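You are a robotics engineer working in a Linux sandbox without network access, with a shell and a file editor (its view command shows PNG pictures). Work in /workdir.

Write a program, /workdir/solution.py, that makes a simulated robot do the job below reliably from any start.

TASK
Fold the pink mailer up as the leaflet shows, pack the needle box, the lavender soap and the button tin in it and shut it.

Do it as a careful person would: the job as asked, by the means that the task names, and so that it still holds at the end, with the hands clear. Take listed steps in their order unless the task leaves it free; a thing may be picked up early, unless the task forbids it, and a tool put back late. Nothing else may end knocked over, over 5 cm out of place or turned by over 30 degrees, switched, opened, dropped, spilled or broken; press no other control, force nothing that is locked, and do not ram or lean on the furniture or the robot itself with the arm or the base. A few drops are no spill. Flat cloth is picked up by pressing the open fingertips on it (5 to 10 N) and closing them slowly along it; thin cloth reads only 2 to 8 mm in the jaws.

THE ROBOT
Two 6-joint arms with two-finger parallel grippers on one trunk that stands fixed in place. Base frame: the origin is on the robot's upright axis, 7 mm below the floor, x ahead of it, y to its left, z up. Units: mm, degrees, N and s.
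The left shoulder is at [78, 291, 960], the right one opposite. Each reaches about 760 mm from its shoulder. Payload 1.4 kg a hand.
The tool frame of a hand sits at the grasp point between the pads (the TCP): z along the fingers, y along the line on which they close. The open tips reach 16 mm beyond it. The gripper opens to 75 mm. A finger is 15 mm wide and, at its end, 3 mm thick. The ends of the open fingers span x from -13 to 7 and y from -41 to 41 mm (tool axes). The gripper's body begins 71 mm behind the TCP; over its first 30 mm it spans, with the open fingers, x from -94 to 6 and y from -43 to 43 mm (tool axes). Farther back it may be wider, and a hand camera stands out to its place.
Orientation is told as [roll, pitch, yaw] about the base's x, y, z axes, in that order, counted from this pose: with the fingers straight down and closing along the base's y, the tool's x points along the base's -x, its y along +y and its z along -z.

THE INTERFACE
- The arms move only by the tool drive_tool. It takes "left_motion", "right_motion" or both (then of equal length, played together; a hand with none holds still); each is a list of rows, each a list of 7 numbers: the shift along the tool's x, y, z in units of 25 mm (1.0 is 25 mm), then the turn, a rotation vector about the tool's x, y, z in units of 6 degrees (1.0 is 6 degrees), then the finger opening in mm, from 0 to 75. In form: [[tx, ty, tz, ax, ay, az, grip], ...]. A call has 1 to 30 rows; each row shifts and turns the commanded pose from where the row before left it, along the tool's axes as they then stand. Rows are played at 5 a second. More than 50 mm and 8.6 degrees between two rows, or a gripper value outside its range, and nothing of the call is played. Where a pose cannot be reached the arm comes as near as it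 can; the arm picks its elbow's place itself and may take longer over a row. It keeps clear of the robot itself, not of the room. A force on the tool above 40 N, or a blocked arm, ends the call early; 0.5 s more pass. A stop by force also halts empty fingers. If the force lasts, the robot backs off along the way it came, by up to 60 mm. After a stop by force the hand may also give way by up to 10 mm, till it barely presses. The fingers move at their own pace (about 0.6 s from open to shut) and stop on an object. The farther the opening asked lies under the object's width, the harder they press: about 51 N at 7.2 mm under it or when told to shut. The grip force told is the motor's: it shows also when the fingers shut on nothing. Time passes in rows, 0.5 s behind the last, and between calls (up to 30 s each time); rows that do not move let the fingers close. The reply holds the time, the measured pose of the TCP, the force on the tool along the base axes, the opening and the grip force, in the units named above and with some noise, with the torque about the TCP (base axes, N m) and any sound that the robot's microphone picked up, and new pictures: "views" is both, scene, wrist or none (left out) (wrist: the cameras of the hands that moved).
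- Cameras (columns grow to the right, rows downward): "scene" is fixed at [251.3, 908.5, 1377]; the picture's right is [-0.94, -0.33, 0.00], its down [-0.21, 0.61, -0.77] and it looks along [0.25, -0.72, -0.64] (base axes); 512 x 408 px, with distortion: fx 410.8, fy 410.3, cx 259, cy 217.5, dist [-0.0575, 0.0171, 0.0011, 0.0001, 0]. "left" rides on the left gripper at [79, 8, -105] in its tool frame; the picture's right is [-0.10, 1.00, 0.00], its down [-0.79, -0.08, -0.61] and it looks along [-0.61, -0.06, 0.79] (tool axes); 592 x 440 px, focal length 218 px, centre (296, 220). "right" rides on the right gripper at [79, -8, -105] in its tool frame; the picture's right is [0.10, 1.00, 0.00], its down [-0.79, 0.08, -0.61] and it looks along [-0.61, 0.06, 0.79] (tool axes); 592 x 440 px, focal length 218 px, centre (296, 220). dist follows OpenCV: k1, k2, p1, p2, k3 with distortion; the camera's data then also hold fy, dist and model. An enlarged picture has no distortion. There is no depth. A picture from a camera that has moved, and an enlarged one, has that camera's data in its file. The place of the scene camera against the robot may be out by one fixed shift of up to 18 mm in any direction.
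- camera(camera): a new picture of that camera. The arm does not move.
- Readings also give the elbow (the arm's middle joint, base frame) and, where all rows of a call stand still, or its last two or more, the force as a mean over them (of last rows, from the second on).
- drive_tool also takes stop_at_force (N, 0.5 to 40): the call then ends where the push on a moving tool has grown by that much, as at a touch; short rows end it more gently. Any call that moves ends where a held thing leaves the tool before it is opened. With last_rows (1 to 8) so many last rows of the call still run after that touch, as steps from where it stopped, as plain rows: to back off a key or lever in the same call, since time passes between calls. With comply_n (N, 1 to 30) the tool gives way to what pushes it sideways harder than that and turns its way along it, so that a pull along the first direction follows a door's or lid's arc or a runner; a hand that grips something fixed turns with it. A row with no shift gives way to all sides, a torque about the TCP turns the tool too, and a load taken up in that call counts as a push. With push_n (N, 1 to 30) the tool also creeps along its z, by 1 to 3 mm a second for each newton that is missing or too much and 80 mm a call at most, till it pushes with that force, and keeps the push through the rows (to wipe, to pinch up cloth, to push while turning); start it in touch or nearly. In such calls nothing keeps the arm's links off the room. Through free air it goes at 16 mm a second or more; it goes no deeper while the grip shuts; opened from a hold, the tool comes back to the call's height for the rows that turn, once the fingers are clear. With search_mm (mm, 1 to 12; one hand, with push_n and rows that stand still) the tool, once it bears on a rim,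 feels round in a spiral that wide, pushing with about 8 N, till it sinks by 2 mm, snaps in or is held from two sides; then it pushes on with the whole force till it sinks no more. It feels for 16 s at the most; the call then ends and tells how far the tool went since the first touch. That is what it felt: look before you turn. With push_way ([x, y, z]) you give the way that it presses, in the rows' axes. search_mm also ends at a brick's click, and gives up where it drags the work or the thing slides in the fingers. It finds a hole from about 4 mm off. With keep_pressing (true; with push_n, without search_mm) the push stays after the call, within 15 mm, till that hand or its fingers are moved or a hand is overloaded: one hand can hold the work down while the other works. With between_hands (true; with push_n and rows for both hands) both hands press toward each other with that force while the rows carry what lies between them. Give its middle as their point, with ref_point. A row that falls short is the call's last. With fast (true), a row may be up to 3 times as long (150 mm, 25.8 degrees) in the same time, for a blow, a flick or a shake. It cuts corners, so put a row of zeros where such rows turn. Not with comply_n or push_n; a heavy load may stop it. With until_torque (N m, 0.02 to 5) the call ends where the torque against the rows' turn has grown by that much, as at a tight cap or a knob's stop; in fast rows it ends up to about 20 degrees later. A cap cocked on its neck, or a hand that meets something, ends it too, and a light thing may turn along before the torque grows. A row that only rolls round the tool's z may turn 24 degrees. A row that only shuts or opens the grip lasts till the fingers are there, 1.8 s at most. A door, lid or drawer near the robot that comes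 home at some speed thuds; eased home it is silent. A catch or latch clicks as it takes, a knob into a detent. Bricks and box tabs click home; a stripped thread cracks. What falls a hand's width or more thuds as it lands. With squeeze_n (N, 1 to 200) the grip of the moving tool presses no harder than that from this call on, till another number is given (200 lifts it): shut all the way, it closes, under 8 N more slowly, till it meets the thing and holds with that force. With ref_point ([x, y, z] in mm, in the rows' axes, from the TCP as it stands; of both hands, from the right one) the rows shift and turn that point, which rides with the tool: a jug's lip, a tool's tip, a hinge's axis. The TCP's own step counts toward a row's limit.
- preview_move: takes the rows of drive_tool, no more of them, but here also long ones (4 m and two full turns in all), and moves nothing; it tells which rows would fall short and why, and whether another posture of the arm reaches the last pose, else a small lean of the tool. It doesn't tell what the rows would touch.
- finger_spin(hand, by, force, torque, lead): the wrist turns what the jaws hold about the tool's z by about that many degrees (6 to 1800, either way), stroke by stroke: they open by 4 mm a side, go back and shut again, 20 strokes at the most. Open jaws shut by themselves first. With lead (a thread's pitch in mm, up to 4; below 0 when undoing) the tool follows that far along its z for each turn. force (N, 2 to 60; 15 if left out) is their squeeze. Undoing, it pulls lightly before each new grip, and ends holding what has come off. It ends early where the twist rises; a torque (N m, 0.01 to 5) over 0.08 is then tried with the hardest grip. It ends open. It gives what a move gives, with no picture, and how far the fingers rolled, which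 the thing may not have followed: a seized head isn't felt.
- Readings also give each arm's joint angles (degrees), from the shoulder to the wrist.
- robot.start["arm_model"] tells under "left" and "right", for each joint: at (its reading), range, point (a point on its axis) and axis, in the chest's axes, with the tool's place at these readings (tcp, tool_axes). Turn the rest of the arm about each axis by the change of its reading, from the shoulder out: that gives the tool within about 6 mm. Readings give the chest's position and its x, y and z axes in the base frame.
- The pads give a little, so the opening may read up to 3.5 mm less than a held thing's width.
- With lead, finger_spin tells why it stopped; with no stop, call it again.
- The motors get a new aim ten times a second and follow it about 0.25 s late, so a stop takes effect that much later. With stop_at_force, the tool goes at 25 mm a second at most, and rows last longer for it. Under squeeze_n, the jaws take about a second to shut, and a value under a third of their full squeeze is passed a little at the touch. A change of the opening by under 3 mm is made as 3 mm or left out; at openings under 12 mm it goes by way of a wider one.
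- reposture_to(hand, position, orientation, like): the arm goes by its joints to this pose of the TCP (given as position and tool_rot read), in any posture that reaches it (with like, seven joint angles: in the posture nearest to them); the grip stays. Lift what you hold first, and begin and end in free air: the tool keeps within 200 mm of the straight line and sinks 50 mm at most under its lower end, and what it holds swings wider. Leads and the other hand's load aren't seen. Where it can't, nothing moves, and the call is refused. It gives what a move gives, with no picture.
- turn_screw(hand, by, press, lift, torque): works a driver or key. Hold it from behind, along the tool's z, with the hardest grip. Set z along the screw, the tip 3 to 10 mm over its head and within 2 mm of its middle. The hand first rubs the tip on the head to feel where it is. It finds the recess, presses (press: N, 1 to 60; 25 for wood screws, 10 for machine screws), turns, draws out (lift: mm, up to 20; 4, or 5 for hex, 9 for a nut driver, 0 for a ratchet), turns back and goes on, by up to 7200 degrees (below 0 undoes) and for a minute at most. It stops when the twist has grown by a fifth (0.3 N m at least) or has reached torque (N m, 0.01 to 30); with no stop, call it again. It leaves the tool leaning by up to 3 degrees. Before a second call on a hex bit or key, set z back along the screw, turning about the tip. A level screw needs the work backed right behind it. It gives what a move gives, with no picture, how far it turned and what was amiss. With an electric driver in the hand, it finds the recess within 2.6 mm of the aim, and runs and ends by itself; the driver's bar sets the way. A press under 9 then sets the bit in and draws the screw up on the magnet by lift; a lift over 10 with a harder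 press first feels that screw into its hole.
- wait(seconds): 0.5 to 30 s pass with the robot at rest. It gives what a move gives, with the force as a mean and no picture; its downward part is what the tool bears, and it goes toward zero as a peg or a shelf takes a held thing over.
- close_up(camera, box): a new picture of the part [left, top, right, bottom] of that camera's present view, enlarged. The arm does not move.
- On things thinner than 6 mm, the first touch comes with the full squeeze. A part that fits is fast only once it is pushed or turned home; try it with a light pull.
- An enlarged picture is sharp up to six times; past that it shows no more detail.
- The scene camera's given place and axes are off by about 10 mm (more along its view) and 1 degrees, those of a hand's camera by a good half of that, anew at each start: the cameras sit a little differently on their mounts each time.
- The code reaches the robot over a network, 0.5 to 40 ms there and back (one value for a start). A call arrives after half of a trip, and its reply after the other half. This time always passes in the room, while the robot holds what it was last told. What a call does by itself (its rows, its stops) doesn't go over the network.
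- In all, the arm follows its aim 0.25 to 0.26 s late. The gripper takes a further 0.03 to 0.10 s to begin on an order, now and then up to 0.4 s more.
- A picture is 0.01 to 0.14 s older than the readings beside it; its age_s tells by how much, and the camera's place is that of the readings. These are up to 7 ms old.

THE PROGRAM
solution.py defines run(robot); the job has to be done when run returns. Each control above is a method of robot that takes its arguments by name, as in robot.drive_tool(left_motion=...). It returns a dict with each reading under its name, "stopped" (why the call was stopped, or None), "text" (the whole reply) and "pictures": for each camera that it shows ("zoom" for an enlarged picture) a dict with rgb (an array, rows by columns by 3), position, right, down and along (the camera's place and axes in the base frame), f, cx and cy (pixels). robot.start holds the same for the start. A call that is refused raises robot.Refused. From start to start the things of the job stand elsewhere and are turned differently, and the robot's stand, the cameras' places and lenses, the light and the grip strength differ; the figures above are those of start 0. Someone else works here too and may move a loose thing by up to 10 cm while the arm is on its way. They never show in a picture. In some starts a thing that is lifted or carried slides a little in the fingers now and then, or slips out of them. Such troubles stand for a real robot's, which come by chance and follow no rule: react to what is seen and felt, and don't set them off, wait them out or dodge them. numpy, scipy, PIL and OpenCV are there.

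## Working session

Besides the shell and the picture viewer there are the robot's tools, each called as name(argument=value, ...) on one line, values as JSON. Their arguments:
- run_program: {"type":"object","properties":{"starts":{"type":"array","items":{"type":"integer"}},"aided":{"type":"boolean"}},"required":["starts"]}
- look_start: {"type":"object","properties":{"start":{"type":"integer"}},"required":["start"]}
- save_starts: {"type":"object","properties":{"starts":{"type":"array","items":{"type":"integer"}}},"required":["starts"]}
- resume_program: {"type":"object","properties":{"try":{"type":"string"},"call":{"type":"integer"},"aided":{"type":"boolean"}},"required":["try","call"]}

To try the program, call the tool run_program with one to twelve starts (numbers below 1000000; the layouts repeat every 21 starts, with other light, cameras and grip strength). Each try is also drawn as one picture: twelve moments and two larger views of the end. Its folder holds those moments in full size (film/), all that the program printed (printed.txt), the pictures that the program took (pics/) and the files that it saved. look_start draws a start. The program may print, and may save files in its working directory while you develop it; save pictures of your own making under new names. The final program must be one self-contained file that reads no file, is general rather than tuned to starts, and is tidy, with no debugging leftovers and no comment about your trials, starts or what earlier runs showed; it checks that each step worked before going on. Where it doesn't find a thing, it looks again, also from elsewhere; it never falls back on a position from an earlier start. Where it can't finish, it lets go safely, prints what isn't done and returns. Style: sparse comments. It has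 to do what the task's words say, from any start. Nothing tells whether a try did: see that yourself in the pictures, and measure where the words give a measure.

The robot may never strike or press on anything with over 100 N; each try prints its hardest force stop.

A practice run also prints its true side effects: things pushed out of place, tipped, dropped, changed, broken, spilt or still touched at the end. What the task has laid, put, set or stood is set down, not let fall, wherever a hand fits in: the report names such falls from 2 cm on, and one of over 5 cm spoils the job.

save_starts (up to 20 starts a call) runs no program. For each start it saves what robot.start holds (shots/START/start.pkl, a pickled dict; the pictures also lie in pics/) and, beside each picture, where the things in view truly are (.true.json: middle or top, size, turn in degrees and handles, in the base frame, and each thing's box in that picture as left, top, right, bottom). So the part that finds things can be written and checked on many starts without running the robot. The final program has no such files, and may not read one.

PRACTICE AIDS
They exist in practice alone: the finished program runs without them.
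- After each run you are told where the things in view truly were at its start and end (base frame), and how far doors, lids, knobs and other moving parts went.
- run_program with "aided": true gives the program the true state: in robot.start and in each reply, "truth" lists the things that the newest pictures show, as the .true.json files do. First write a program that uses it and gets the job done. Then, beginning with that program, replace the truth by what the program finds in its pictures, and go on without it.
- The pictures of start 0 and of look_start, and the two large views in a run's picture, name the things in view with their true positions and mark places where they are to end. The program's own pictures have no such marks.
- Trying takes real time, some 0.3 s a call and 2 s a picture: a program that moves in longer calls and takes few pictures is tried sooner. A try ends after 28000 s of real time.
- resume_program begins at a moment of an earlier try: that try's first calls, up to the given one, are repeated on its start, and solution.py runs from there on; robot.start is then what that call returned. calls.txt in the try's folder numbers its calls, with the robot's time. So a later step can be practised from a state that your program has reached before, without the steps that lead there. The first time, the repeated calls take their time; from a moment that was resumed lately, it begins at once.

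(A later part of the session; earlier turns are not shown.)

```bash
cd /workdir && cat src/55_strokes.py src/60_work.py
```

```text
# ---------------------------------------------------------------- strokes

def thickness(tools, ways, length=13):
    """How far the end of the shut fingers stands out one way, for each attitude."""
    end = HAND[HAND[:, 2] >= -length]
    return (np.einsum('...ij,...i->...j', tools, ways) @ end[:, :3].T + end[:, 3]).max(-1, keepdims=True)


def beyond(values, limit, scale):
    return (np.maximum(values - limit, 0) / scale) ** 2


def rim(shape, edge):
    """A point on a panel's edge, the way out of the panel there and the way in which the panel folds."""
    panel, point, outward = edge
    place, axes = shape.on(panel, *point)
    return place, axes @ unit(vec(*outward, 0)), axes[:, 2]


def behind(shape, edge, force=0, gap=0, reach=13, **more):
    """A stroke's point with the fingertips behind a panel, bearing on its edge or just inside of it."""
    place, outward, normal = rim(shape, edge)

    def slope(tools):
        return np.maximum(np.degrees(np.arctan2(-tools[..., 2] @ normal, -tools[..., 2] @ outward)), 0)

    def at(tools):
        angle = slope(tools)[..., None]
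        face, back = cos(angle) * normal - sin(angle) * outward, cos(angle) * outward + sin(angle) * normal
        tip = place - back * reach - face * (thickness(tools, face, reach) + CARD / 2 + gap)
        sunk = np.maximum(shape.table + 1 + thickness(tools, -Z) - tip[..., 2:], 0)
        return tip + back * sunk / np.maximum(back[..., 2:], 0.3)

    def wish(tools):
        return beyond(slope(tools), 45, 10) + beyond(-tools[..., 0] @ normal, 0.2, 0.12)

    point = dict(at=at, wish=wish, shape=shape, step=10)
    if gap <= 0:
        point.update(push=force * normal, touch=[edge[0], PANELS[edge[0]][0]])
    return dict(point, **more)


def shoving(shapes, edge, force, **more):
    """A stroke that pushes a panel on through some shapes."""
    return [behind(shapes[0], edge, gap=12, **more)] + [
        behind(shape, edge, force * min(i, 1), -8 * (i < 2), **more) for i, shape in enumerate(shapes)]


def poking(shapes, panel, spot, force):
    """A stroke that pushes a panel on through some shapes with the very fingertips."""
    def point(shape, gap, push):
        place, axes = shape.on(panel, *spot)
        way = axes[:, 2] * np.sign(force)
        return dict(at=lambda tools: place - way * (thickness(tools, way) + CARD / 2 + gap), shape=shape,
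                    push=push * way, step=10)

    return [point(shapes[0], 14, 0)] + [point(shape, 1, abs(force) * min(i, 1)) for i, shape in enumerate(shapes)]


def beside(shape, edge, out, up=-CARD / 2, **more):
    """A stroke's point with the upright fingers' flat side toward the edge of a panel."""
    place, outward, _ = rim(shape, edge)
    level = shape.way(*edge[2])
    options = np.vstack([attitude(-Z, np.cross(Z, level * side)) @ spin(Y, np.arange(-30, 31, 5)) for side in (-1, 1)])
    return dict(at=lambda tools: place + 3 * level + out * outward + (up + 7 * abs(tools[..., 2:, 0])) * Z, shape=shape,
                options=options, wish=lambda tools: (tools[..., 2, 0] / 0.25) ** 2, **{'steady': 100, 'step': 12, **more})


def prying(shapes, edge, force):
    """A stroke that presses against the edge of a flat panel and so lifts it."""
    lifting = [beside(shape, edge, 0, -1, push=-force * rim(shape, edge)[1], touch=[edge[0]]) for shape in shapes[1:]]
    return [beside(shapes[0], edge, 14, 22), beside(shapes[0], edge, 8), *lifting, beside(shapes[-1], edge, 15, 0, push=0 * Z)]


def nudging(shapes, edge):
    """A stroke that pushes the flat blank by an edge through some poses."""
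    pushing = [beside(shape, edge, 0, push=-3 * Z - 2 * shape.way(*edge[2]), touch=NAMES, steady=10) for shape in shapes]
    return [beside(shapes[0], edge, 18, 22), beside(shapes[0], edge, 14), *pushing,
            beside(shapes[-1], edge, 8, 4, push=0 * Z, rows=3), beside(shapes[-1], edge, 14, 25)]


def unrolling(shape, side):
    """A stroke in which the upright fingers pass out between the ears and take a side's inner wall along."""
    def point(u, w, force, touch=side_panels(side)[:3]):
        return dict(at=shape.at(side * u, 0, w), shape=shape, push=shape.way(side * force, 0), touch=touch, step=12,
                    wish=lambda tools: (angle_to(tools[..., 2], -Z) / 12) ** 2 + (tools[..., 0] @ shape.way(3, 0)) ** 2)

    return [point(40, 70, 0, ()), point(112, 70, 1), point(155, 48, 2), point(228, 25, 2), point(228, 25, 0), point(150, 150, 0)]


def straddling(shape, side, outside, gap, inside, lean):
    """A stroke's point with one fingertip on a side's inner wall and one by its outer wall, some way from the top."""
    v = lean - 13
    near = shape.on(('outer', side), side * (171.4 - outside), v, -CARD / 2 - gap)[0]
    far, axes = shape.on(('inner', side), side * (178.2 + inside), v, -CARD / 2)
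    return dict(at=(near + far) / 2, grip=min(np.linalg.norm(far - near), 75), options=pinching(far - near),
                touch=side_panels(side),
                wish=lambda tools: ((tools[..., 2] @ shape.way(0, 1) - sin(lean)) / 0.2) ** 2,
                shape=shape, push=2.5 * axes[:, 2], step=8, rows=2)


def palming(shape, side, force):
    """A stroke's point with the fingers astride a rolled side and the edge of the gripper's body on its ridge."""
    options = np.array([attitude(shape.way(0, sin(lean), -cos(lean)), shape.way(0, -1)) for lean in (38, 42)])
    return dict(at=lambda tools: shape.at(side * 95, -34, HEIGHT + 3) - tools @ PALM_EDGE, options=options,
                shape=shape, touch=side_panels(side),
                hug=True, grip=0, push=-force * Z, step=6, rows=4)


def leading(shapes, edge, opening=40, away=45, steady=900, ease=25, first=None, touch=()):
    """A stroke that pinches a panel some way inside its edge and leads it through some shapes.

    If the mailer has another shape at first, the closing fingers take the panel from there.
    """
    def point(shape, back=0, actual=None, **more):
        _, outward, normal = rim(shape, edge)
        place, _, across = rim(actual or shape, edge)
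        return dict(at=lambda tools: place - back * np.cross(across, np.cross(tools[..., 2], across)),
                    shape=actual or shape, options=pinching(normal),
                    wish=lambda tools: (angle_to(tools[..., 2], -outward) / ease) ** 2,
                    steady=steady, touch=[edge[0], *touch], step=15, **more)

    frames = [shape.on(edge[0], 0, 0)[1] for shape in shapes]
    led = [point(shape, turned=frame @ last.T) for shape, frame, last in zip(shapes[1:], frames[1:], frames)]
    return [point(shapes[0], away, first, grip=opening), point(shapes[0], 0, first), point(shapes[0], grip=0, rows=7),
            *led, point(shapes[-1], grip=opening, rows=4), point(shapes[-1], away)]


def carrying(shape, thing, yaw, foot, last_yaw, tilt=0 * Z):
    """A stroke that takes a thing by its sides, across a yaw, and sets it down turned and perhaps on an edge."""
    def lean(tools, up):
        return (angle_to(tools @ vec(sin(15), 0, cos(15)), -up) / 18) ** 2

    def point(place, across, up, grip, steady=900, **more):
        return dict(at=place, options=pinching(across, (-8, 0, 8)), shape=shape, grip=grip, steady=steady, step=14,
                    wish=lambda tools: lean(tools, up), touch=['floor', 'front', 'back'], **more)

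    def hidden(tools):
        corners = thing.middle + thing.corners[::3 if thing.round else 1] @ thing.axes.T
        return np.any([shape.cast(corner, grasp + 54 * Z + tools @ EYE - corner) < 1 for corner in corners], 0)

    width, grasp = thing.size[1], vec(*thing.middle[:2], shape.table + BOARD + 3)
    across, change = heading(yaw + 90), turn(tilt) @ turn(Z * (last_yaw - yaw))
    foot, up = foot + width / 2 * sin(np.linalg.norm(tilt)) * Z, change @ Z
    return [dict(point(grasp + 54 * Z, across, Z, width + 20), wish=lambda tools: lean(tools, Z) + 18 * hidden(tools)),
            point(grasp, across, Z, width + 20, 25),
            point(foot + 105 * up, change @ across, up, width, 25, turned=change, roll=360),
            point(foot + 4 * up, change @ across, up, width + 7)]


def forking(shape, side):
    """A stroke in which one finger sweeps a wing round onto the lid, and the other then meets it from behind."""
    corner, axes = shape.on('lid', side * 87, 192)
    outward, normal = side * axes[:, 0], axes[:, 2]

    def point(out, ahead, grip, angle, **more):
        return dict(at=corner + out * outward + (ahead - grip / 2) * normal, grip=grip, options=pinching(normal),
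                    shape=shape.folded({('wing', side): angle}), touch=[('wing', side), 'lid'], steady=60, step=10,
                    wish=lambda tools: (angle_to(tools[..., 2], -outward) / 30) ** 2, **more)

    return [point(62, 36, 52, 55), point(20, 39, 52, 70), point(-12, 42, 52, 112),
            point(-34, 28, 38, 142), point(-38, 3, 0, 175, rows=12), point(-38, 30, 40, 140), point(36, 44, 54, 95)]


def tucking(shape, lid, tuck, gap=0, force=0):
    """A stroke's point with one fingertip on the tuck flap and, once that is bent right in, the other on the lid."""
    shape, tilt = shape.folded({'lid': lid, 'tuck': tuck}), max(lid - 28, 0)
    near, (hinge, axes) = shape.on('tuck', 0, 291, -CARD / 2 - gap)[0], shape.on('lid', 0, 129.8, -CARD / 2)
    across = shape.way(0, cos(tilt), sin(tilt))
    grip = min((hinge - near) @ axes[:, 2] / (across @ axes[:, 2]) + 18 * (tuck < 120), 75)
    return dict(at=near + across * grip / 2, grip=grip, options=pinching(across), shape=shape, step=8, steady=6, rows=3,
                evenly=True, touch=['lid', 'tuck'], push=force * shape.way(0, sin(18 + lid / 2), -cos(18 + lid / 2)),
                wish=lambda tools: (tools[..., 2] @ shape.way(1, 0) / 0.4) ** 2)


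def lowering(shape, lid, tilt, grip):
    """A stroke's point with the rear fingertip on the lid and the other one out in front of the mailer."""
    shape, across = shape.folded({'lid': lid, 'tuck': 180 - lid}), shape.way(0, cos(tilt), sin(tilt))
    return dict(tucking(shape, lid, 180 - lid), at=shape.on('lid', 0, 190, -CARD / 2)[0] - across * grip / 2, grip=grip,
                options=pinching(across), push=-4 * Z, touch=['lid', 'tuck', 'front'], alone=True)


def watching(shape, arm, target, slant):
    """A stroke's point from which a hand's camera looks down on a target, at some slant from that hand's side."""
    way = unit(slant * vec(0.55, -0.8 * np.sign(SHOULDER[arm.side][1]), 0) - Z)
    gaze = unit(GAZE + 0.12 * slant * X)
    return dict(at=lambda tools: target - tools @ (EYE + (290 + 70 * slant) * gaze), shape=shape, options=ATTITUDES, grip=38,
                room=30, wish=lambda tools: (angle_to(tools @ gaze, way) / 9) ** 2 + 2 * (1 + tools[..., 0, 0]))


def upright(tools):
    return (angle_to(tools[..., 2], -Z) / 22) ** 2 + (tools[..., 2, 1] / 0.3) ** 2


def pins(shape, spots, force=14, **more):
    """Holds that press the shut fingertips on some spots of the flat card."""
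    return [dict(at=shape.at(*spot, CARD / 2), push=-force * Z, shape=shape, wish=upright, **more) for spot in spots]


def clasps(shape, wall, side, force=14):
    """A hold that takes an ear and turns it down onto the floor, which also stands its wall upright."""
    ear, v = (wall + ' ear', side), 1 if wall == 'back' else -1
    stood, edge, rest = shape.folded({wall: 93, ear: 90}), (ear, (side * 131, v * 102), (0, v)), 93 - shape[wall]
    fingers = shape.way(0, sin(8 + v * rest / 2), -cos(8 + v * rest / 2))
    return [dict(leading([stood], edge)[1], at=rim(stood, edge)[0], first=rim(shape, edge)[0], grip=24, push=-force * Z,
                 askew=shape.way(-v * rest, 0), wish=lambda tools: (angle_to(tools[..., 2], fingers) / 20) ** 2)]


def wall_grips(shape, sides, force=18):
    """Holds that take a finished side by its ridge and press it down."""
    edges = [(('outer', s), (s * 152, v, 3.4), (s, 0)) for v in (0, -12, -24) for s in sides]
    return [dict(leading([shape], edge, ease=40)[1], at=rim(shape, edge)[0], first=rim(shape, edge)[0], grip=30,
                 push=-force * Z, touch=side_panels(edge[0][1]))
            for edge in edges]


def ridge_pins(shape, force=22):
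    """Holds that lay the shut fingers across a finished side from outside."""
    def slanting(side):
        way = shape.way(-side * sin(50), 0.15, -cos(50))
        return lambda tools: (angle_to(tools[..., 2], way) / 8) ** 2 + (tools[..., 2, 0] / 0.25) ** 2

    return [dict(at=shape.at(s * 92, -22, HEIGHT + 2), push=-force * Z, shape=shape, wish=slanting(s),
                 touch=[*side_panels(s), ('wing', s)]) for s in (-1, 1)]


# ---------------------------------------------------------------- working with both hands

Plan = collections.namedtuple('Plan', 'cost arm path hold', defaults=[None] * 3)
EASY, HARD = 28, 60  # costs of plans
POSES = np.stack(np.meshgrid(range(320, 501, 15), range(-160, 381, 15), range(-220, 31, 5), indexing='ij'), -1)


def apart(poses, others):
    """About how many mm the mailer's rim moves between poses."""
    return np.linalg.norm((poses - others) * [1, 1, 3], axis=-1)


def slides(blank):
    """Edges by which the flat blank can be pushed, each with the poses that it then goes through."""
    middle, gyration, step = vec(0, 61, 0), 147, 12
    for panel, point, outward in zip(EDGE_PANEL[::2], EDGE_POINT[::2], EDGE_OUTWARD[::2]):
        along = 17 * np.cross(Z, outward)
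        free, *flanks = blank.distance(blank.at(*point) + [16 * outward, along - 3 * outward, -along - 3 * outward] @ blank.axes.T)
        for way in spin(Z, vec(-18, 0, 18)) @ -outward if free > 13 and max(flanks) < 0 else ():
            rate = np.degrees(np.cross(point - middle, way)[2] * step / gyration ** 2)
            yaws = blank.yaw + rate * np.arange(1, 17)
            places = blank.at(*middle) + np.cumsum(spin(Z, yaws - rate / 2) @ way * step, 0) - spin(Z, yaws) @ middle
            yield (NAMES[panel], point[:2], outward[:2]), np.vstack([blank.pose, np.c_[places[:, :2], yaws]])


class Hands:
    """Strokes by one hand while the other holds the mailer down."""

    def __init__(self, rig, mailer, table):
        self.rig, self.mailer, self.table = rig, mailer, table
        self.planner = Planner(rig, table)
        self.holder, self.opening, self.failures = None, 0, 0

    def travel(self, arm, q, grip=None):
        """Waypoints to a posture; the other hand steps aside if need be."""
        self.rig.confirm(arm)
        with contextlib.suppress(Trouble):
            return self.planner.route(arm, q, self.mailer, grip)
        other = self.rig.other(arm)
        if other is not self.holder:
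            self.rig.confirm(other)
            self.rig.move(other, *self.planner.route(other, PARKED[other.side], self.mailer))
        return self.planner.route(arm, q, self.mailer, grip)

    def park(self, arm):
        if span(solve(arm.side, *arm.aim)[0], PARKED[arm.side]) > 8:
            self.rig.move(arm, *self.travel(arm, PARKED[arm.side]))

    def make_way(self, arm, path):
        other = self.rig.other(arm)
        if jostling(np.array(sweep(arm, path)), self.planner.body(other)).max() > -10:
            self.park(other)

    def take_hold(self, arm, point):
        self.opening, near = point.get('grip', 0), point.get('first', point['at'] + 18 * Z)
        axes = turn(point.get('askew', 0 * Z)) @ point['axes']
        above = solve(arm.side, near - 1.5 * self.opening * axes[:, 2], axes)[0]
        pinch = [dict(at=near, step=12), dict(grip=0, rows=7), dict(push=point['push'] / 2)] if self.opening else []
        self.rig.move(arm, *self.travel(arm, above, self.opening), *pinch, dict(at=point['at'], axes=point['axes'], step=5),
                      dict(push=point['push'], rows=3), squeeze_n=22)
        self.holder = arm

    def let_go(self):
        if self.holder:
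            arm, self.holder = self.holder, None
            tip, axes = arm.aim
            self.rig.move(arm, dict(push=0 * Z, rows=2), dict(grip=self.opening, rows=1 + self.opening // 10),
                          dict(at=tip + 10 * Z), dict(at=tip + 10 * Z - (12 + 1.5 * self.opening) * axes[:, 2]))

    def best_hold(self, arm, holds, shapes, others, limit):
        best = np.inf, None
        for rank, hold in enumerate(holds):
            cost, path = self.planner.stroke(arm, [{'later': shapes, **hold}], others, min(limit, best[0]) - rank)
            if path:
                best = cost + rank, path
        return best

    def change_hold(self, holds):
        arm = self.holder
        hold = self.best_hold(arm, holds, (), self.planner.body(self.rig.other(arm)), 90)[1]
        if not hold:
            raise Trouble('the hands do not reach')
        self.let_go()
        self.take_hold(arm, hold[0])

    def plan(self, strokes, holds=(), limit=HARD):
        """Choose one of some strokes, the hand for it and one of some holds for the other hand."""
        stroke, best = self.planner.stroke, Plan(limit)
        alone = [(*stroke(arm, points, (), limit), points, arm) for points in strokes for arm in self.rig.arms]
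        for least, path, points, arm in sorted(alone, key=lambda plan: plan[0]):
            if path and not holds:
                return Plan(least, arm, path)
            other, shapes = self.rig.other(arm), [point['shape'] for point in points if 'alone' not in point][::-2]
            if least + 3 < best.cost:
                more, hold = self.best_hold(other, holds, shapes, sweep(arm, path), best.cost - least)
                best = Plan(least + more, arm, path, hold) if hold else best
            if least + 15 < best.cost:
                tips = [np.tile(point['at'], (len(BALL_RADIUS), 1)) for point in path[::-2] if 'alone' not in point]
                more, hold = self.best_hold(other, holds, shapes, tips, best.cost - least)
                if hold:
                    cost, beside = stroke(arm, points, sweep(other, hold), best.cost - more)
                    best = Plan(cost + more, arm, beside, hold) if beside else best
        return best

    def best_pose(self, recipe, usual, limit):
        """Search the free poses round some usual ones for that in which a step is easiest."""
        odds = np.min([np.linalg.norm((POSES - pose) / [35, 90, 14], axis=-1) + rank
                       for rank, pose in enumerate(np.atleast_2d(usual))], 0)
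        poses, odds = POSES[odds < 4.5], odds[odds < 4.5]
        odds[self.table.lack(self.mailer, poses) > 0] = np.inf
        best = None
        for tried in range(30):
            pose = poses[odds.argmin()]
            if odds.min() == np.inf or best is not None and limit < 20 + tried:
                break
            strokes, holds = recipe(self.mailer.moved(*pose))
            plan = self.plan([[dict(point, wary=True) for point in points] for points in strokes], holds, limit)
            best, limit = (pose, plan.cost) if plan.path else (best, limit)
            odds += 1.5 * np.exp(-(((poses - pose) / [25, 50, 10]) ** 2).sum(1))
        print('   best pose', best, round(limit), tried)  # DEBUG
        return best

    def arrange(self, recipe, usual, easy=EASY):
        """Bring the mailer into a pose that suits a step; returns the plan for it.

        The recipe gives the strokes and holds that would do for the mailer in a given pose.
        """
        goal = None
        for attempt in range(9):
            plan = self.plan(*recipe(self.mailer))
            if plan.cost < easy + 2 * attempt - 10 * self.failures:
                break
            if goal is None or apart(self.mailer.pose, goal) < 15:
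                goal = self.best_pose(recipe, usual, plan.cost - 6)
            if goal is None or attempt == 8:
                break
            self.shift(goal)
        print('plan', round(plan.cost), plan.arm and plan.arm.side, end=' ')  # DEBUG
        return plan

    def prepare(self, recipe, usual, easy=EASY):
        """Bring mailer and hands to the beginning of a step; returns the free hand and its path."""
        return self.begin(self.arrange(recipe, usual, easy))

    def begin(self, plan):
        _, arm, path, hold = plan
        if not path:
            raise Trouble('the hands do not reach')
        if hold:
            self.make_way(self.rig.other(arm), hold)
            self.take_hold(self.rig.other(arm), hold[0])
        else:
            self.make_way(arm, path)
        self.approach(arm, path[0])
        return arm, path

    def approach(self, arm, point):
        self.rig.move(arm, *self.travel(arm, point['q'], point.get('grip', 0)), point, squeeze_n=20)
        self.rig.settle(arm, 2.5, 2)

    def guide(self, arm, path, **options):
        """Go along a path point by point, with as much of each push as the card turns out to take."""
        share = 1
        for point in path:
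            push = point.get('push', 0 * Z)
            self.rig.move(arm, dict(point, push=share * push), **options)
            if push.any():
                share = np.clip(0.4 * share + 0.6 * arm.pressing(unit(push)) / np.linalg.norm(push), 0.3, 2)
            self.note(arm, f'g{share:.2f}')  # DEBUG

    def stopover(self, goal):
        """The pose to make for next on a free way to another."""
        start, steps = self.mailer.pose, apart(POSES[:3, :3, :3], POSES[1, 1, 1])
        tight = np.maximum(self.table.lack(self.mailer, np.array([start, goal])), 3).max()
        if self.table.lack(self.mailer, np.linspace(start, goal, 30)).max() <= tight:
            return goal
        toll = 10 * np.maximum(self.table.lack(self.mailer, POSES), 0)
        rest = apart(POSES, goal) ** 2 / 10
        for _ in range(90):
            rest = np.minimum(rest, ndimage.grey_erosion(rest, structure=-steps, mode='nearest') + toll)
        lengths = (apart(POSES, start) + rest + beyond(-POSES[..., 0], -min(goal[0], 375), 5)).ravel()
        likely = np.argsort(lengths)[:800]
        stops = POSES.reshape(-1, 3)[likely]
        lack = np.maximum(self.table.lack(self.mailer, np.linspace(start, stops, 16)).max(0) - tight, 0)
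        return stops[np.argmin(40 * lack + lengths[likely] + 0.5 * rest.ravel()[likely])]

    def nudge(self, goal):
        """The plan for the push that takes the flat blank nearest to a pose."""
        edges, poses = zip(*slides(self.mailer))
        lack = np.maximum(self.table.lack(self.mailer, np.array(poses)), 0)
        left = apart(np.array(poses), goal) + 5 * (np.maximum.accumulate(lack, 1) - lack[:, :1] + lack)
        for _ in range(150):
            which, length = np.unravel_index(left[:, 1:].argmin(), left[:, 1:].shape)
            shapes = [self.mailer.moved(*poses[which][round(i)]) for i in np.linspace(0, length + 1, length // 4 + 2)]
            plan = self.plan([nudging(shapes, edges[which])], limit=EASY)
            if plan.path:
                break
            left[which, max(length - 1, 0):] = np.inf
        return plan

    def tow(self, goal):
        """The plan that leads the mailer toward a pose by its front wall."""
        start, flat = self.mailer.pose, [('front ear', s) for s in (-1, 1) if self.mailer['front ear', s] < 20]
        for share in (1, 0.6, 0.3):
            shapes = [self.mailer.moved(*pose) for pose in np.linspace(start, start + share * (goal - start), 6)]
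            plan = self.plan([leading(shapes, ('front', (u, -103), (0, -1)), 30, touch=flat) for u in (0, -40, 40)])
            if plan.cost < 45:
                break
        return plan

    def shift(self, goal):
        """Slide the mailer toward another pose."""
        plan = (self.tow if self.mailer['front'] > 55 else self.nudge)(self.stopover(goal))
        print('   shift', plan.path and plan.path[-1]['shape'].pose.round(), round(plan.cost), plan.arm and plan.arm.side)  # DEBUG
        arm, path = self.begin(plan)
        self.rig.move(arm, *path[1:-2], dict(rows=2), squeeze_n=30)
        self.note(arm, 'slid')  # DEBUG
        self.rig.move(arm, dict(at=arm.aim[0] + np.clip(arm.aim[0] - arm.tip, -12, 12) * [1, 1, 0], rows=3))
        self.rig.move(arm, *path[-2:])
        self.mailer = path[-1]['shape']
        self.look()

    def watch(self, target, slant=0.9):
        """Let go, and take pictures of a place with all cameras."""
        self.let_go()
        for arm in sorted(self.rig.arms, key=lambda each: -each.tip[2]):
            others = self.planner.body(self.rig.other(arm))
            path = self.planner.stroke(arm, [watching(self.mailer, arm, target, slant)], others)[1]
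            self.rig.move(arm, *self.travel(arm, path[0]['q'] if path else PARKED[arm.side]), dict(grip=75, rows=3))
        scene = View(self.rig.robot.start['pictures']['scene'], self.rig)
        corners = scene.project(target + 230 * np.vstack([np.eye(3), -np.eye(3)]))
        box = np.clip([corners.min(0), corners.max(0)], 0, scene.size).ravel()
        return [*map(self.rig.view, self.rig.arms), self.rig.view(box=box)]

    def look(self, expected=()):
        """See where the mailer is and how its creases stand, some of which should have taken new angles."""
        shapes = [self.mailer.folded(expected), self.mailer] if expected else [self.mailer]
        self.mailer = shapes[0]
        for slant, turns in (0.9, [0]), (0.5, [0, -35, 35]), (0.7, range(-150, 181, 30)):
            spots = [self.mailer.on(name, *PANELS[name][3].mean(0))[0] for name in ('floor', 'floor', 'lid', *expected)]
            views = self.watch(np.mean(spots[:4], 0), slant)
            guesses = [shape.moved(*self.mailer.pose + yaw * Z) for yaw in turns for shape in shapes]
            self.mailer, seen = follow(views, guesses, list(expected))
            seen = self.see(views, shapes, expected, seen)  # DEBUG
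            if seen > 0.33:
                return
        raise Trouble('the mailer is not to be seen')

    def recover(self):
        """Ease both hands off whatever they touch."""
        self.holder = None
        for arm in self.rig.arms:
            with contextlib.suppress(Trouble):
                tip, axes = arm.pose
                self.rig.move(arm, dict(at=tip, push=0 * Z, spot=0 * Z, grip=min(arm.width + 14, 75), rows=4),
                              dict(at=tip + 10 * Z - 45 * axes[:, 2], step=10))

    def attempt(self, step, *arguments):
        """Do a step; after trouble, free the hands and see how things stand."""
        for _ in range(3):
            try:
                return step(*arguments)
            except Trouble as trouble:
                print('TROUBLE', trouble)  # DEBUG
                self.recover()
                step, arguments, last = self.look, (), trouble
        raise last

    def finish(self):
        for arm in self.rig.arms:
            with contextlib.suppress(Trouble):
                self.let_go()
                self.park(arm)
```

```bash
cd /workdir && cat src/70_job.py
```

```text
# ---------------------------------------------------------------- the job

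FLOOR_SPOTS = [(0, 0), (45, 0), (-45, 0), (0, -35), (70, -35), (-70, -35)]
SQUARE = vec(400, 20, -85)  # a pose in which most steps are in easy reach


def crosswise(mailer):
    """A pose in which the lid is in easy reach, too."""
    return vec(390, 80, -30) if cos(mailer.yaw) > -0.2 else vec(390, 80, -150)


def angles(start, end, step=18):
    return np.linspace(start, end, int(abs(end - start) / step) + 2)


def lid_edges():
    return [(('wing', s), (s * 100, 229.4), (s * 0.34, 0.94)) for s in (-1, 1)]


def far_pins(mailer, side):
    return pins(mailer, [(-side * u, -5) for u in (50, 65, 25)], 18)


def side_folds(side, values):
    return dict(zip(side_panels(side), values))


class Job(Hands):
    def pry(self, arm, path):
        self.rig.move(arm, path[1], dict(push=-3 * Z, rows=2))
        inward = unit(path[2]['push'] * [1, 1, 0])
        touching = vec(*(path[1]['at'] + 8 * inward)[:2], arm.tip[2])
        self.rig.move(arm, dict(at=touching, step=3), dict(push=path[2]['push'] + inward - 3 * Z, rows=3))
        self.rig.move(arm, *path[2:-1], dict(rows=5))
        self.note(arm, '.top')  # DEBUG
        self.rig.move(arm, path[-1])

    def shove(self, arm, path, release):
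        """Fold a crease as far as a stroke goes, dwell there and ease back by some of its points."""
        self.guide(arm, path[1:] + [dict(path[-1], rows=14)])
        self.rig.move(arm, *[dict(point, push=0 * Z, step=20) for point in path[::-1][:release + 1]])

    def bring_near(self):
        """Push the flat blank to where both hands reach it."""
        self.attempt(self.arrange, lid_prying, crosswise(self.mailer), EASY - 6)
        for arm in self.rig.arms:
            self.park(arm)

    def start_lid(self):
        self.pry(*self.prepare(lid_prying, crosswise(self.mailer)))
        self.look({'lid': 16})

    def start_front(self):
        def recipe(mailer):
            shapes = [mailer] + [mailer.tipped(angle).folded({'back': 8}) for angle in angles(0, 55)]
            return ([shoving(shapes, edge, 1, step=20, reach=34) for edge in lid_edges()],
                    pins(mailer, [(u, -108) for u in (30, -30, 70, -70)]))

        self.shove(*self.prepare(recipe, crosswise(self.mailer), 16), 9)
        self.look({'front': 18})

    def fold_front(self):
        def recipe(mailer):
            shapes = [mailer.folded({'front': angle}) for angle in angles(mailer['front'], 161)]
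            return ([shoving(shapes[:-3], ('front', (u, -129.3), (0, -1)), 4) + poking(shapes[-4:], 'front', (u, -114), 4)[2:]
                     for u in (-28, 28)], pins(mailer, [(u, 26) for u in (0, 30, -30)], 27))

        self.shove(*self.prepare(recipe, crosswise(self.mailer), 24), 4)
        self.look({'front': 84})

    def raise_back(self):
        def recipe(mailer):
            shapes = [mailer.folded({'back': angle, 'front': 70}) for angle in angles(mailer['back'], 84)]
            return ([shoving(shapes, edge, 1.6, step=20, reach=34) for edge in lid_edges()],
                    pins(shapes[-2], [(u, -18) for u in (0, 50, -50)], 18, later=()))

        self.shove(*self.prepare(recipe, crosswise(self.mailer), 12), 4)
        self.look({'back': 39, 'lid': 21, 'front': 76})

    def fold_back(self):
        """Take the lid by a wing and press the back wall right down with it, which also bends the lid aside."""
        def recipe(mailer):
            backs = [*np.linspace(mailer['back'], 151, 7), 151, 125, 95]
            slants = np.interp(range(10), [0, 1, 6], [mailer['back'] + mailer['lid'], 76, 68])
            shapes = [mailer.folded(dict(back=back, lid=slant - back, front=62)) for back, slant in zip(backs, slants)]
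            strokes = [leading(shapes, (('wing', s), (s * 108, 203), (s * 0.6, 0.8))) for s in (-1, 1)]
            for points in strokes:
                for point, shape, force in zip(points[2:], shapes, (0, 3, 4, 5, 6, 7, 8, 8, 0, 0)):
                    point['push'] = force * shape.on('back', 0, 0)[1][:, 2]
                points[9]['rows'] = 14
            return strokes, pins(shapes[0], [(u, -28) for u in (0, 45, -45)], 27)

        arm, path = self.prepare(recipe, vec(400, 60, -112))
        self.guide(arm, path[1:10], squeeze_n=40)
        self.rig.move(arm, *path[10:])
        self.look({'back': 72, 'lid': -35})

    def fold_ear(self, wall, side):
        """Fold an ear in, or half of the way where one hand does not reach all of it."""
        def stroke(mailer, end, toll):
            folds = [(angle, 86) for angle in angles(max(mailer[ear] + 15, 26), end, 25)]
            shapes = [mailer.folded(dict(zip((ear, wall), fold))) for fold in folds + [(end, 86), (0.82 * end, 88), (0.63 * end, 93)]]
            points = leading(shapes, (ear, (side * 133, v * 102), (side * 0.6, v)), 32, 36, steady=6, ease=50, first=mailer)
            points[-5].update(rows=12, toll=toll)
            return points

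        def recipe(mailer):
            spots = [(-side * u, w) for u, w in ((40, 0), (65, 0), (15, 0), (70, 30), (70, -30), (130, 0), (-150, 0))]
            return [stroke(mailer, 146, 0), stroke(mailer, 98, 14)][:1 + (mailer[ear] < 25)], pins(mailer, spots, 20)

        ear, v = (wall + ' ear', side), 1 if wall == 'back' else -1
        arm, path = self.prepare(recipe, SQUARE, 30)
        self.guide(arm, path[1:], squeeze_n=8)
        self.look({ear: 0.86 * path[-1]['shape'][ear], wall: 79 - 5 * v})

    def start_side(self, side):
        def recipe(mailer):
            shapes = [mailer.folded({('top', side): angle}) for angle in (0, 2, 18, 36, 54, 72)]
            return ([prying(shapes, (('inner', side), (side * 251, 0), (side, 0)), 9)],
                    pins(mailer, [(side * u, -15) for u in (0, 50, -50)], 26))

        self.pry(*self.prepare(recipe, SQUARE, 22))
        self.look({('inner', side): 27})

    def raise_side(self, side):
        def recipe(mailer):
            now = vec(*[mailer[crease] for crease in side_panels(side)[:3]])
            shapes = [mailer.folded(side_folds(side, values)) for values in np.linspace(now, np.maximum(now, (86, 12, 58)), 6)]
            return ([shoving(shapes, (('inner', side), (side * 251, -8), (side, 0)), 1.2, reach=34)],
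                    far_pins(mailer, side))

        self.shove(*self.prepare(recipe, SQUARE, 12), 3)
        self.look(side_folds(side, (44, 4, 36)))

    def open_side(self, side):
        """Unroll a side that has not caught, so that it clears the ears again."""
        arm, path = self.prepare(lambda mailer: ([unrolling(mailer, side)], far_pins(mailer, side)), SQUARE)
        self.guide(arm, path[1:])
        self.look(side_folds(side, (34, 22, 50)))

    def roll_side(self, side):
        def recipe(mailer):
            points = [straddling(mailer.folded(side_folds(side, values)), side, *more) for values, *more in (
                ((62, 12, 56), 12, 20, 41, 28), ((76, 12, 66), 18, 12, 43, 32), ((87, 12, 76), 20, 0, 45, 36),
                ((87, 12, 112), 20, 0, 45, 38), ((87, 14, 130), 36, 0, 50, 38), ((87, 20, 130), 50, 0, 56, 38))]
            first = dict(points[0], at=points[0]['at'] + mailer.way(75 * side, 0, -8), shape=mailer, push=0 * Z, touch=[])
            return ([[first, *points, palming(mailer.folded(side_folds(side, (90, 60, 120))), side, 20)]],
                    far_pins(mailer, side) if second else clasps(mailer, 'front', -side))

        second = self.mailer.rolled(-side)
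        arm, path = self.prepare(recipe, vec(420, 40, -88), 24)
        sprung, self.mailer = self.mailer.folded(side_folds(side, (52, 36, 74))), path[4]['shape']
        try:
            self.rig.move(arm, *path[1:5], squeeze_n=10)
            self.note(arm, '.hook')  # DEBUG
            self.press_home(arm, path[5:], None if second else -side)
        finally:
            self.mailer = sprung
        self.look(path[-1]['shape'].latched())

    def press_home(self, arm, path, open_side):
        """Take a side's inner wall down and squeeze it till its tabs click; an open side's ears set the walls upright."""
        clicks, descent = self.rig.clicks, [*path[:-1], dict(path[-1], push=-11 * Z)]
        for wall, grip in ('back', 13), ('front', 16), ('back', 13), ('front', 16):
            if open_side:
                self.mailer = self.mailer.folded({'front': 85, 'back': self.mailer['back'] if descent else 85})
                self.change_hold(clasps(self.mailer, wall, open_side))
                self.note(self.holder, '.' + wall)  # DEBUG
            while descent:
                self.rig.move(arm, descent.pop(0), squeeze_n=6)
                self.note(arm, '.down')  # DEBUG
                if abs(arm.tip[2] - arm.aim[0][2]) > 16:
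                    raise Trouble('an inner wall does not go down')
            if open_side:
                self.rig.move(self.holder, dict(at=self.holder.tip + 3 * Z, push=0 * Z, rows=3))
            self.rig.move(arm, dict(push=-24 * Z, spot=PALM_EDGE, rows=4), dict(rows=4), squeeze_n=30)
            self.rig.move(arm, dict(grip=grip, rows=7))
            self.note(arm, f'.g{grip}')  # DEBUG
            if self.rig.clicks >= clicks + 2:
                break
            self.rig.move(arm, dict(push=-11 * Z, grip=0, rows=5), squeeze_n=8)
        self.rig.move(arm, dict(grip=24, rows=8))
        self.rig.move(arm, dict(push=0 * Z, rows=3), dict(at=arm.aim[0] + 80 * Z, spot=0 * Z, step=15))

    def find(self, thing):
        """Look for a thing where it was last, then in the mailer and farther afield."""
        around = [thing.middle + 140 * heading(angle) for angle in (125, -125, 0)]
        for place, slant in (thing.middle, 0.5), (self.mailer.centre, 0.3), *zip(around, (0.5, 0.9, 0.5)):
            if locate(thing, self.watch(place, slant)[:2], 150 + 1.5 * np.linalg.norm(place - thing.middle)):
                return
        raise Trouble(f'the {thing.name} is not to be seen')

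    def pick_up(self, arm, thing, over, grasp):
        place, yaw = thing.middle, thing.yaw
        self.snap(arm, 'over')  # DEBUG
        if not locate(thing, [self.rig.view(arm)], 25) or not thing.round and abs(sin(thing.yaw - yaw)) > 0.15:
            raise Trouble(f'the {thing.name} is not where it was')
        print('  off', thing.middle - place, round(thing.yaw - yaw), end=' ')  # DEBUG
        self.rig.move(arm, dict(grasp, at=grasp['at'] + (thing.middle - place) * [1, 1, 0]))
        self.rig.settle(arm)
        self.rig.move(arm, dict(grip=0, rows=7), dict(over, grip=0), squeeze_n=20)
        self.snap(arm, 'held', thing)  # DEBUG

    def carry(self, arm, thing, point):
        """Take a thing to a point; if there is no way, it is set down where it has got to."""
        for _ in range(4):
            thing.middle = vec(*arm.tip[:2], self.table.height + 12)
            if abs(arm.width + 1.5 - thing.size[1]) > 5:
                raise Trouble(f'the {thing.name} is not in the fingers')
            if np.linalg.norm(arm.aim[0] - point['at']) < 1:
                return
            arm.load = thing.size[0] / 2 + 8
            with contextlib.suppress(Trouble):
                self.approach(arm, dict(point, grip=0))
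            arm.load = 0
        self.rig.move(arm, dict(at=thing.middle - 8 * Z, step=5), stop_at_force=10)
        raise Trouble(f'there is no way for the {thing.name}')

    def pack(self, thing):
        def recipe(mailer):
            foot, tilt = mailer.at(*thing.slot, CARD / 2), mailer.way(0, -thing.slot[0] / 3)
            return [carrying(mailer, thing, yaw, foot, mailer.yaw + flip + 90 * (not thing.round), tilt)
                    for yaw in (range(0, 180, 30) if thing.round else [thing.yaw]) for flip in (0, 180)], ()

        self.find(thing)
        if not self.mailer.contains(thing.middle):
            arm, (over, grasp, above, down) = self.prepare(recipe, vec(400, -20, -90), 17)
            self.pick_up(arm, thing, over, grasp)
            self.carry(arm, thing, above)
            self.snap(arm, 'above', thing)  # DEBUG
            self.rig.move(arm, dict(down, at=0.75 * down['at'] + 0.25 * above['at'], grip=0))
            self.rig.settle(arm)
            self.rig.move(arm, dict(down, grip=0, step=6), dict(rows=2), dict(down, rows=4))
            self.rig.move(arm, dict(at=above['at'], step=14))
            self.snap(arm, 'after', thing)  # DEBUG
            thing.middle = self.mailer.at(*thing.slot, 10)
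            if outline_of(thing, self.rig.view(arm), 30) is None:
                raise Trouble(f'the {thing.name} is not seen in the mailer')
        thing.packed = True
        self.look()

    def fold_tuck(self):
        def recipe(mailer):
            shapes = [mailer.folded({'tuck': angle}) for angle in (*angles(mailer['tuck'], 115, 25), 115, 85)]
            return ([leading(shapes, ('tuck', (s * 64, 286), (s, 0.5)), ease=40) for s in (-1, 1)],
                    ridge_pins(mailer) + wall_grips(mailer, (-1, 1)))

        arm, path = self.prepare(recipe, vec(430, 40, -105))
        self.guide(arm, path[1:], squeeze_n=50)
        self.look({'tuck': 58})

    def start_wing(self, side):
        def recipe(mailer):
            shapes = [mailer.folded({wing: angle}) for angle in (*angles(mailer[wing], 98, 25), 98, 70)]
            return [leading(shapes, (wing, (side * 134, 197), (side, 0.4)), 36, steady=100, ease=45)], wall_grips(mailer, [-side])

        wing = 'wing', side
        arm, path = self.prepare(recipe, vec(420, 20 + side * 40, -89 - side * 17))
        self.guide(arm, path[1:], squeeze_n=30)
        self.look({wing: 50})

    def fold_wing(self, side):
        arm, path = self.prepare(lambda mailer: ([forking(mailer, side)], wall_grips(mailer, [-side])),
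                                 vec(420, 20 + side * 40, -89 - side * 17))
        self.guide(arm, path[1:], squeeze_n=15)
        self.look({('wing', side): 92})

    def raise_lid(self):
        def recipe(mailer):
            shapes = [mailer.folded({'lid': angle}) for angle in angles(mailer['lid'], 22, 14)]
            return [shoving(shapes, ('lid', (s * 87, 222), (s, 0)), 2.5, reach=34) for s in (-1, 1)], ridge_pins(mailer)

        self.arrange(lambda mailer: lid_tucking(mailer.folded({'lid': 6})), SQUARE, 40)
        self.shove(*self.prepare(recipe, SQUARE, 45), 2)
        self.look({'lid': 6})

    def tuck_in(self):
        arm, path = self.prepare(lid_tucking, SQUARE, HARD)
        self.guide(arm, path[1:-2], squeeze_n=30)
        self.let_go()
        self.guide(arm, path[-2:])
        self.rig.move(arm, dict(push=0 * Z, rows=3), dict(at=arm.aim[0] - 70 * arm.aim[1][:, 2]))
        self.look({'lid': 88, 'tuck': 92})

    def press_lid(self):
        def recipe(mailer):
            shapes = [mailer.folded({'lid': angle, 'tuck': 180 - angle}) for angle in angles(mailer['lid'], 90)]
            return [[dict(point, wish=upright, steady=100) for point in poking(shapes, 'lid', (0, 220), 6)]], ()

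        arm, path = self.prepare(recipe, SQUARE)
        self.guide(arm, path[1:] + [dict(push=-10 * Z, rows=8)])
        self.rig.move(arm, dict(push=0 * Z, rows=3), path[0])
        self.look({'lid': 91, 'tuck': 89})

    def to_do(self):
        """The steps that the mailer's present state calls for, the most urgent first."""
        mailer = self.mailer
        if not (mailer.rolled(1) or mailer.rolled(-1)):
            if mailer['back'] < 25 and mailer['back'] + mailer['lid'] < 9:
                yield self.start_lid,
            if mailer['front'] < 11:
                yield self.start_front,
            if mailer['front'] < (74 if mailer['back'] < 25 else 62):
                yield self.fold_front,
            if mailer['back'] < 54:
                yield self.raise_back if mailer['back'] < 25 else self.fold_back,
        for side, wall in itertools.product((1, -1), ('front', 'back')):
            if mailer[wall + ' ear', side] < 60:
                yield self.fold_ear, wall, side
        for side in 1, -1:
            if sum(mailer[crease] for crease in side_panels(side)[:3]) < 15:
                yield self.start_side, side
            if not mailer.rolled(side):
                if mailer['top', side] + mailer['inner', side] > 95:
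                    yield self.open_side, side
                yield self.raise_side if mailer['outer', side] < 28 else self.roll_side, side
        for thing in self.table.things:
            if not thing.packed:
                yield self.pack, thing
        if mailer['tuck'] < 42:
            yield self.fold_tuck,
        for side in 1, -1:
            if mailer['wing', side] < 80:
                yield self.start_wing if mailer['wing', side] < 35 else self.fold_wing, side
        if mailer['lid'] < 89:
            yield self.raise_lid if mailer['lid'] < -8 else self.tuck_in if mailer['lid'] < 72 else self.press_lid,

    def undone(self):
        return (['folding the mailer up'] * (not (self.mailer.rolled(1) and self.mailer.rolled(-1)))
                + [f'packing the {thing.name}' for thing in self.table.things if not thing.packed] + ['shutting the mailer'])

    def work(self):
        attempts = collections.Counter()
        while task := next(self.to_do(), None):
            self.failures = attempts[task]
            attempts[task] += 1
            if self.failures > 3:
                raise Trouble(f'{task[0].__name__} keeps failing')
            print('>>', task[0].__name__, *[getattr(x, 'name', x) for x in task[1:]], end=' ')  # DEBUG
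            self.attempt(*task)


def lid_prying(mailer):
    shapes = [mailer.folded({'lid': angle}) for angle in (0, 1, 16, 32, 48)]
    return [prying(shapes, ('tuck', (u, 307.5), (0, 1)), 8.5) for u in (-40, 40)], pins(mailer, FLOOR_SPOTS, 26)


def lid_tucking(mailer):
    lid, tuck = mailer['lid'], mailer['tuck']
    points = [tucking(mailer, max(lid, least), angle, force=force) for least, angle, force in (
        (11, 76, 2), (14, 92, 3), (18, 108, 3), (24, 120, 3), (36, 123, 3), (46, 125, 3), (55, 125, 3), (63, 122, 3))]
    return [[tucking(mailer, lid, tuck, 22), tucking(mailer, lid, tuck), *points,
             *[lowering(mailer, *values) for values in ((64, 14, 68), (78, 8, 75), (90, 8, 75))]]], ridge_pins(mailer)


def set_up(rig, count, blank=None):
    """Survey the place round the flat blank with some pictures from each hand; returns the job."""
    for _ in range(3):
        try:
            blank = blank or discover(rig)
            return Job(rig, blank, survey(rig, blank, things_to_pack(), count))
        except Trouble as trouble:
            blank, last = None, trouble
            print('TROUBLE', trouble)  # DEBUG
    raise last


def run(robot):
    rig, job = Rig(robot), None
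    try:
        job = set_up(rig, 4)
        job.note_survey()  # DEBUG
        job.bring_near()
        job = set_up(rig, 9, job.mailer)
        job.note_survey()  # DEBUG
        job.work()
        print('The mailer is folded, packed and shut.')
    except (Trouble, robot.Refused) as trouble:
        print(f'Stopped: {trouble}. Not done:', ', '.join(job.undone()) if job else 'the whole job')
    if job:
        job.finish()
```

```bash
cd /workdir && cat exp/dbg.py exp/full.py
```

```text
import pickle, os, time
np.set_printoptions(precision=1,suppress=True,linewidth=200)
TRUE={'front wall':'front','back wall':'back','lid':'lid','tuck flap':'tuck'}
for _n,_s in(('left',-1),('right',1)):
    for _a,_b in(('front ear','front ear'),('back ear','back ear'),('lid wing','wing'),('outer wall','outer'),('wall top','top'),('inner wall','inner')): TRUE[_n+' '+_a]=(_b,_s)
def short(n): return n if isinstance(n,str) else ''.join(w[0] for w in n[0].split())+'-+'[n[1]>0]
def fmt(m): return f'{m.state[:3]} y{m.yaw:.1f} '+' '.join(f'{short(n)}={m[n]:.0f}' for n in CREASES if abs(m[n])>=1)
class Spy:
    def __init__(s,robot):
        s.robot=robot;s.start=robot.start;s.Refused=robot.Refused;s.n=0;s.T={};s.moved=0;s.note(robot.start)
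    def note(s,r):
        for t in r.get('truth') or []: t['n']=s.n;s.T[TRUE.get(t['name'].replace('pink mailer ',''),t['name'])]=t
        for l in r['text'].split('\n'):
            if 'sound' in l or 'heard' in l: print('   ##',s.n,l)
        if r.get('stopped'): print('   ## STOP',s.n,r['stopped'])
    def __getattr__(s,k):
        def f(**kw):
            r=getattr(s.robot,k)(**kw);s.n+=1
            if k=='drive_tool': s.moved=s.n
            s.note(r);return r
        return f
    def true(s):
        m=s.T.get('pink mailer')
        if not m: return ''
        p=f"{[int(c) for c in m['centre']]} y{m['yaw']:.0f} "+(f"t{m['tilt']} " if m['tilt'] else '')
        new=p!=s.__dict__.get('oldp');s.oldp=p
        return (p if new else '')+s.changes()
    def changes(s):
        old=s.__dict__.setdefault('old',{});out=[]
        for n in CREASES:
            if n in s.T and s.T[n]['n']>=s.moved and abs(s.T[n]['now']-old.get(n,0))>=1.5: old[n]=s.T[n]['now'];out.append(f"{short(n)}={old[n]:.0f}")
        return ' '.join(out)
    def mailer(s):
        m=s.T['pink mailer'];return Mailer([*m['centre'],m['yaw'],0]+[s.T[n]['now'] if n in s.T else 0 for n in CREASES])
def overlay(view,m,name=None,reach=6):
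    im=np.ascontiguousarray(view.rgb[...,::-1]).copy()
    tu,sh=m.placements();P=sh[EDGE_PANEL]+np.einsum('nij,nj->ni',tu[EDGE_PANEL],EDGE_POINT)
    vis=(m.cast(view.eye,P-view.eye)>.985)&((P-view.eye)@view.axes[:,2]>10)
    for p in view.project(P[vis]):
        if abs(p).max()<3000: cv2.circle(im,(int(round(p[0])),int(round(p[1]))),1,(255,0,0),-1)
    for p in match_edges(view,m,reach)[2]: im[int(round(p[1]))%im.shape[0],int(round(p[0]))%im.shape[1]]=(0,255,0)
    if name: cv2.imwrite(name,im)
    return im
def save_state(rig,name,say=1,**more):
    n=rig.robot.n+getattr(rig,'n0',0)
    pickle.dump(dict(arms=[dict(a.__dict__) for a in rig.arms],scene=rig.scene_mount,n=n,more=more),open(name+'.state','wb'));say and print('== state',name,'call',n)
def load_state(rig,path):
    d=pickle.load(open(path,'rb'));rig.scene_mount=d['scene'];rig.n0=d['n']
    for a,s in zip(rig.arms,d['arms']): a.__dict__.update(s)
    return d['more']
def save_views(views,name):
    pickle.dump([{**{k:x for k,x in v.__dict__.items() if k not in('rig','tones','robot')},'arm':v.arm and v.arm.side,'postures':{a.side:q for a,q in v.postures.items()}} for v in views],open(name,'wb'))
def load_views(rig,name):
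    out=[]
    for d in pickle.load(open(name,'rb')):
        v=View(dict(rgb=d['rgb'],f=1,cx=0,cy=0,right=X,down=Y,along=Z,position=Z),rig);v.__dict__.update(d)
        v.arm=d['arm'] and getattr(rig,d['arm']);v.postures={getattr(rig,s):q for s,q in d['postures'].items()};v.place();out.append(v)
    return out
def show(rig,arm,m,tag=''):
    I=lambda v:','.join(f'{x:.0f}' for x in v)
    print(rig.robot.n+getattr(rig,'n0',0),tag,arm.side[0],I(m.local(arm.tip)),'e',I((arm.tip-arm.aim[0])@m.axes),'F',I(arm.felt@m.axes),f'w{arm.width:.1f}' if arm.width>.3 else '',rig.robot.true())
DRY=False
def resume(robot,path):
    if 'scene' not in robot.start['pictures']: robot.start['pictures']['scene']=pickle.load(open(f"/workdir/shots/{int(path.split('start')[1].split('/')[0])%21}/start.pkl",'rb'))['pictures']['scene']
    rig=Rig(Spy(robot));more=load_state(rig,'/workdir/runs/'+path+'.state');return thaw(rig,more)
def thaw(rig,more):
    t=Table.__new__(Table);t.__dict__.update(more['table']);t.low,t.tall=t.low.astype(float),t.tall.astype(float);th=things_to_pack()
    for x in th: x.__dict__.update(more['things'][x.name])
    t.things=th;H=Job(rig,Mailer(more['m']),t);H.things=th;H.truth=more['truth'];return H
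def keep(H,name,say=0):
    t=dict(vars(H.table));t.pop('views',0);t.update(low=t['low'].astype(np.float16),tall=t['tall'].astype(np.float16),things=[x.name for x in t['things']])
    save_state(H.rig,name,say,m=H.mailer.state,truth=H.truth,table=t,things={x.name:dict(middle=x.middle,yaw=x.yaw,packed=x.packed) for x in H.things})
def callno(H): return H.rig.robot.n+getattr(H.rig,'n0',0)
def to_own(H,p): o,b,tw=H.truth;return o+b+turn(Z*tw)@(vec(*p)-o)
def true_mailer(H):
    S=H.rig.robot;m=Mailer(H.mailer.state);t=S.T.get('pink mailer')
    if t and t['n']>=S.moved: m.state[:2]=to_own(H,t['centre'])[:2];m.state[3]=m.yaw+wrap(t['yaw']+H.truth[2]-m.yaw)
    for n in CREASES:
        if n in S.T and S.T[n]['n']>=S.moved: m[n]=S.T[n]['now']
    return m
def diffs(m,t,lim=4):
    d=m.pose-t.pose;o=[f'xy{d[:2].round()}']*int(np.hypot(*d[:2])>5)+[f'yaw{d[2]:.1f}']*int(abs(d[2])>2)
    t=t.folded({('inner',s):t['inner',s]+t['top',s]-m['top',s] for s in(-1,1)})
    return o+[f'{short(c)}={m[c]:.0f}({t[c]:.0f})' for c in CREASES if abs(m[c]-t[c])>lim and 'top' not in c]
def _see(H,views,shapes,expected,seen):
    n=callno(H);est=H.mailer;t=true_mailer(H);d=diffs(est,t,5);print('==',n,H.rig.robot.true(),*[f'q{seen:.2f}']*int(seen<.45),*(['~',*d] if d else []));save_views(views,f'look{n:04d}.views')
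    pickle.dump(dict(expected=dict(expected),shapes=[s.state for s in shapes],true=t.state,est=est.state,q=seen),open(f'look{n:04d}.pkl','wb'))
    if np.linalg.norm((est.pose-t.pose)*[1,1,2])>18 or diffs(est.moved(*t.pose),t,16) or seen<=.33: print('WRONG');H.mailer=t;seen=1
    keep(H,f'{n}');return seen
Hands.see=_see
def _note(H,arm,tag):
    if getattr(H,'quiet',1): return
    if not DRY: H.rig.view(arm if tag[0]=='.' else None)
    show(H.rig,arm,H.mailer,tag)
Hands.note=_note
def _note_survey(H):
    S=H.rig.robot;t=S.T['pink mailer'];o=vec(*t['centre']);H.truth=o,H.mailer.centre-o,wrap(H.mailer.yaw-t['yaw']);H.things=list(H.table.things)
    print('   bias',H.truth[1],round(H.truth[2],1),fmt(H.mailer),'things',*[f"{x.middle-to_own(H,S.T[x.name]['centre'])} {(x.yaw-H.truth[2]-S.T[x.name]['yaw']+90)%180-90:.0f}" for x in H.things if x.name in S.T])
    n=callno(H);keep(H,f'{n}',1);save_views(H.table.views,f'survey{n:04d}.views')
Hands.note_survey=_note_survey
def plan_of(H,path):
    m=H.mailer
    for p in path: print('     ',m.local(p['at']),'z',p['axes'][:,2]@m.axes,'x',p['axes'][:,0]@m.axes,p['q'].round(),round(p.get('grip',-1)))
import sys,traceback
def logged(f):
    """Print to log.txt; only the last lines go to the reply."""
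    def run(robot):
        with open('log.txt','w',1) as o,contextlib.redirect_stdout(o):
            try: f(robot);print('DONE')
            except Trouble as e: print('GAVE UP',e)
            except Exception: traceback.print_exc(file=o)
        print(''.join(open('log.txt').readlines()[-2:]))
    return run
def _snap(H,arm,tag,thing=None):
    if DRY: return
    v=H.rig.view(arm);n=callno(H);S=H.rig.robot;save_views([v],f'{tag}{n:04d}.views');T={k:t for k,t in S.T.items() if t['n']>=S.moved}
    pickle.dump(dict(guess=H.mailer.state,true=true_mailer(H).state,T=T),open(f'{tag}{n:04d}.pkl','wb'))
    if thing and thing.name in T:
        t=T[thing.name];m=S.mailer()
        if tag=='after': print('put',m.local(vec(*t['centre'])).round(),round((t['yaw']-m.yaw)%180-90),t['tilt'],end=' ')
        else: print(tag,((to_own(H,t['centre'])-arm.tip)@arm.pose[1]).round(),end=' ')
Hands.snap=_snap
def verbose():
    b=Hands.begin
    def begin(H,plan):
        if plan.path: plan_of(H,(plan.hold or [])+plan.path)
        r=b(H,plan);H.holder and H.note(H.holder,'.hold');return r
    Hands.begin=begin
def loud(name):
    f=getattr(Job,name)
    def g(H,*a):
        Hands.quiet=0
        try: f(H,*a)
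        finally: Hands.quiet=1
    g.__name__=name;setattr(Job,name,g)
for n in 'roll_side','tuck_in': loud(n)
run=logged(run)
```

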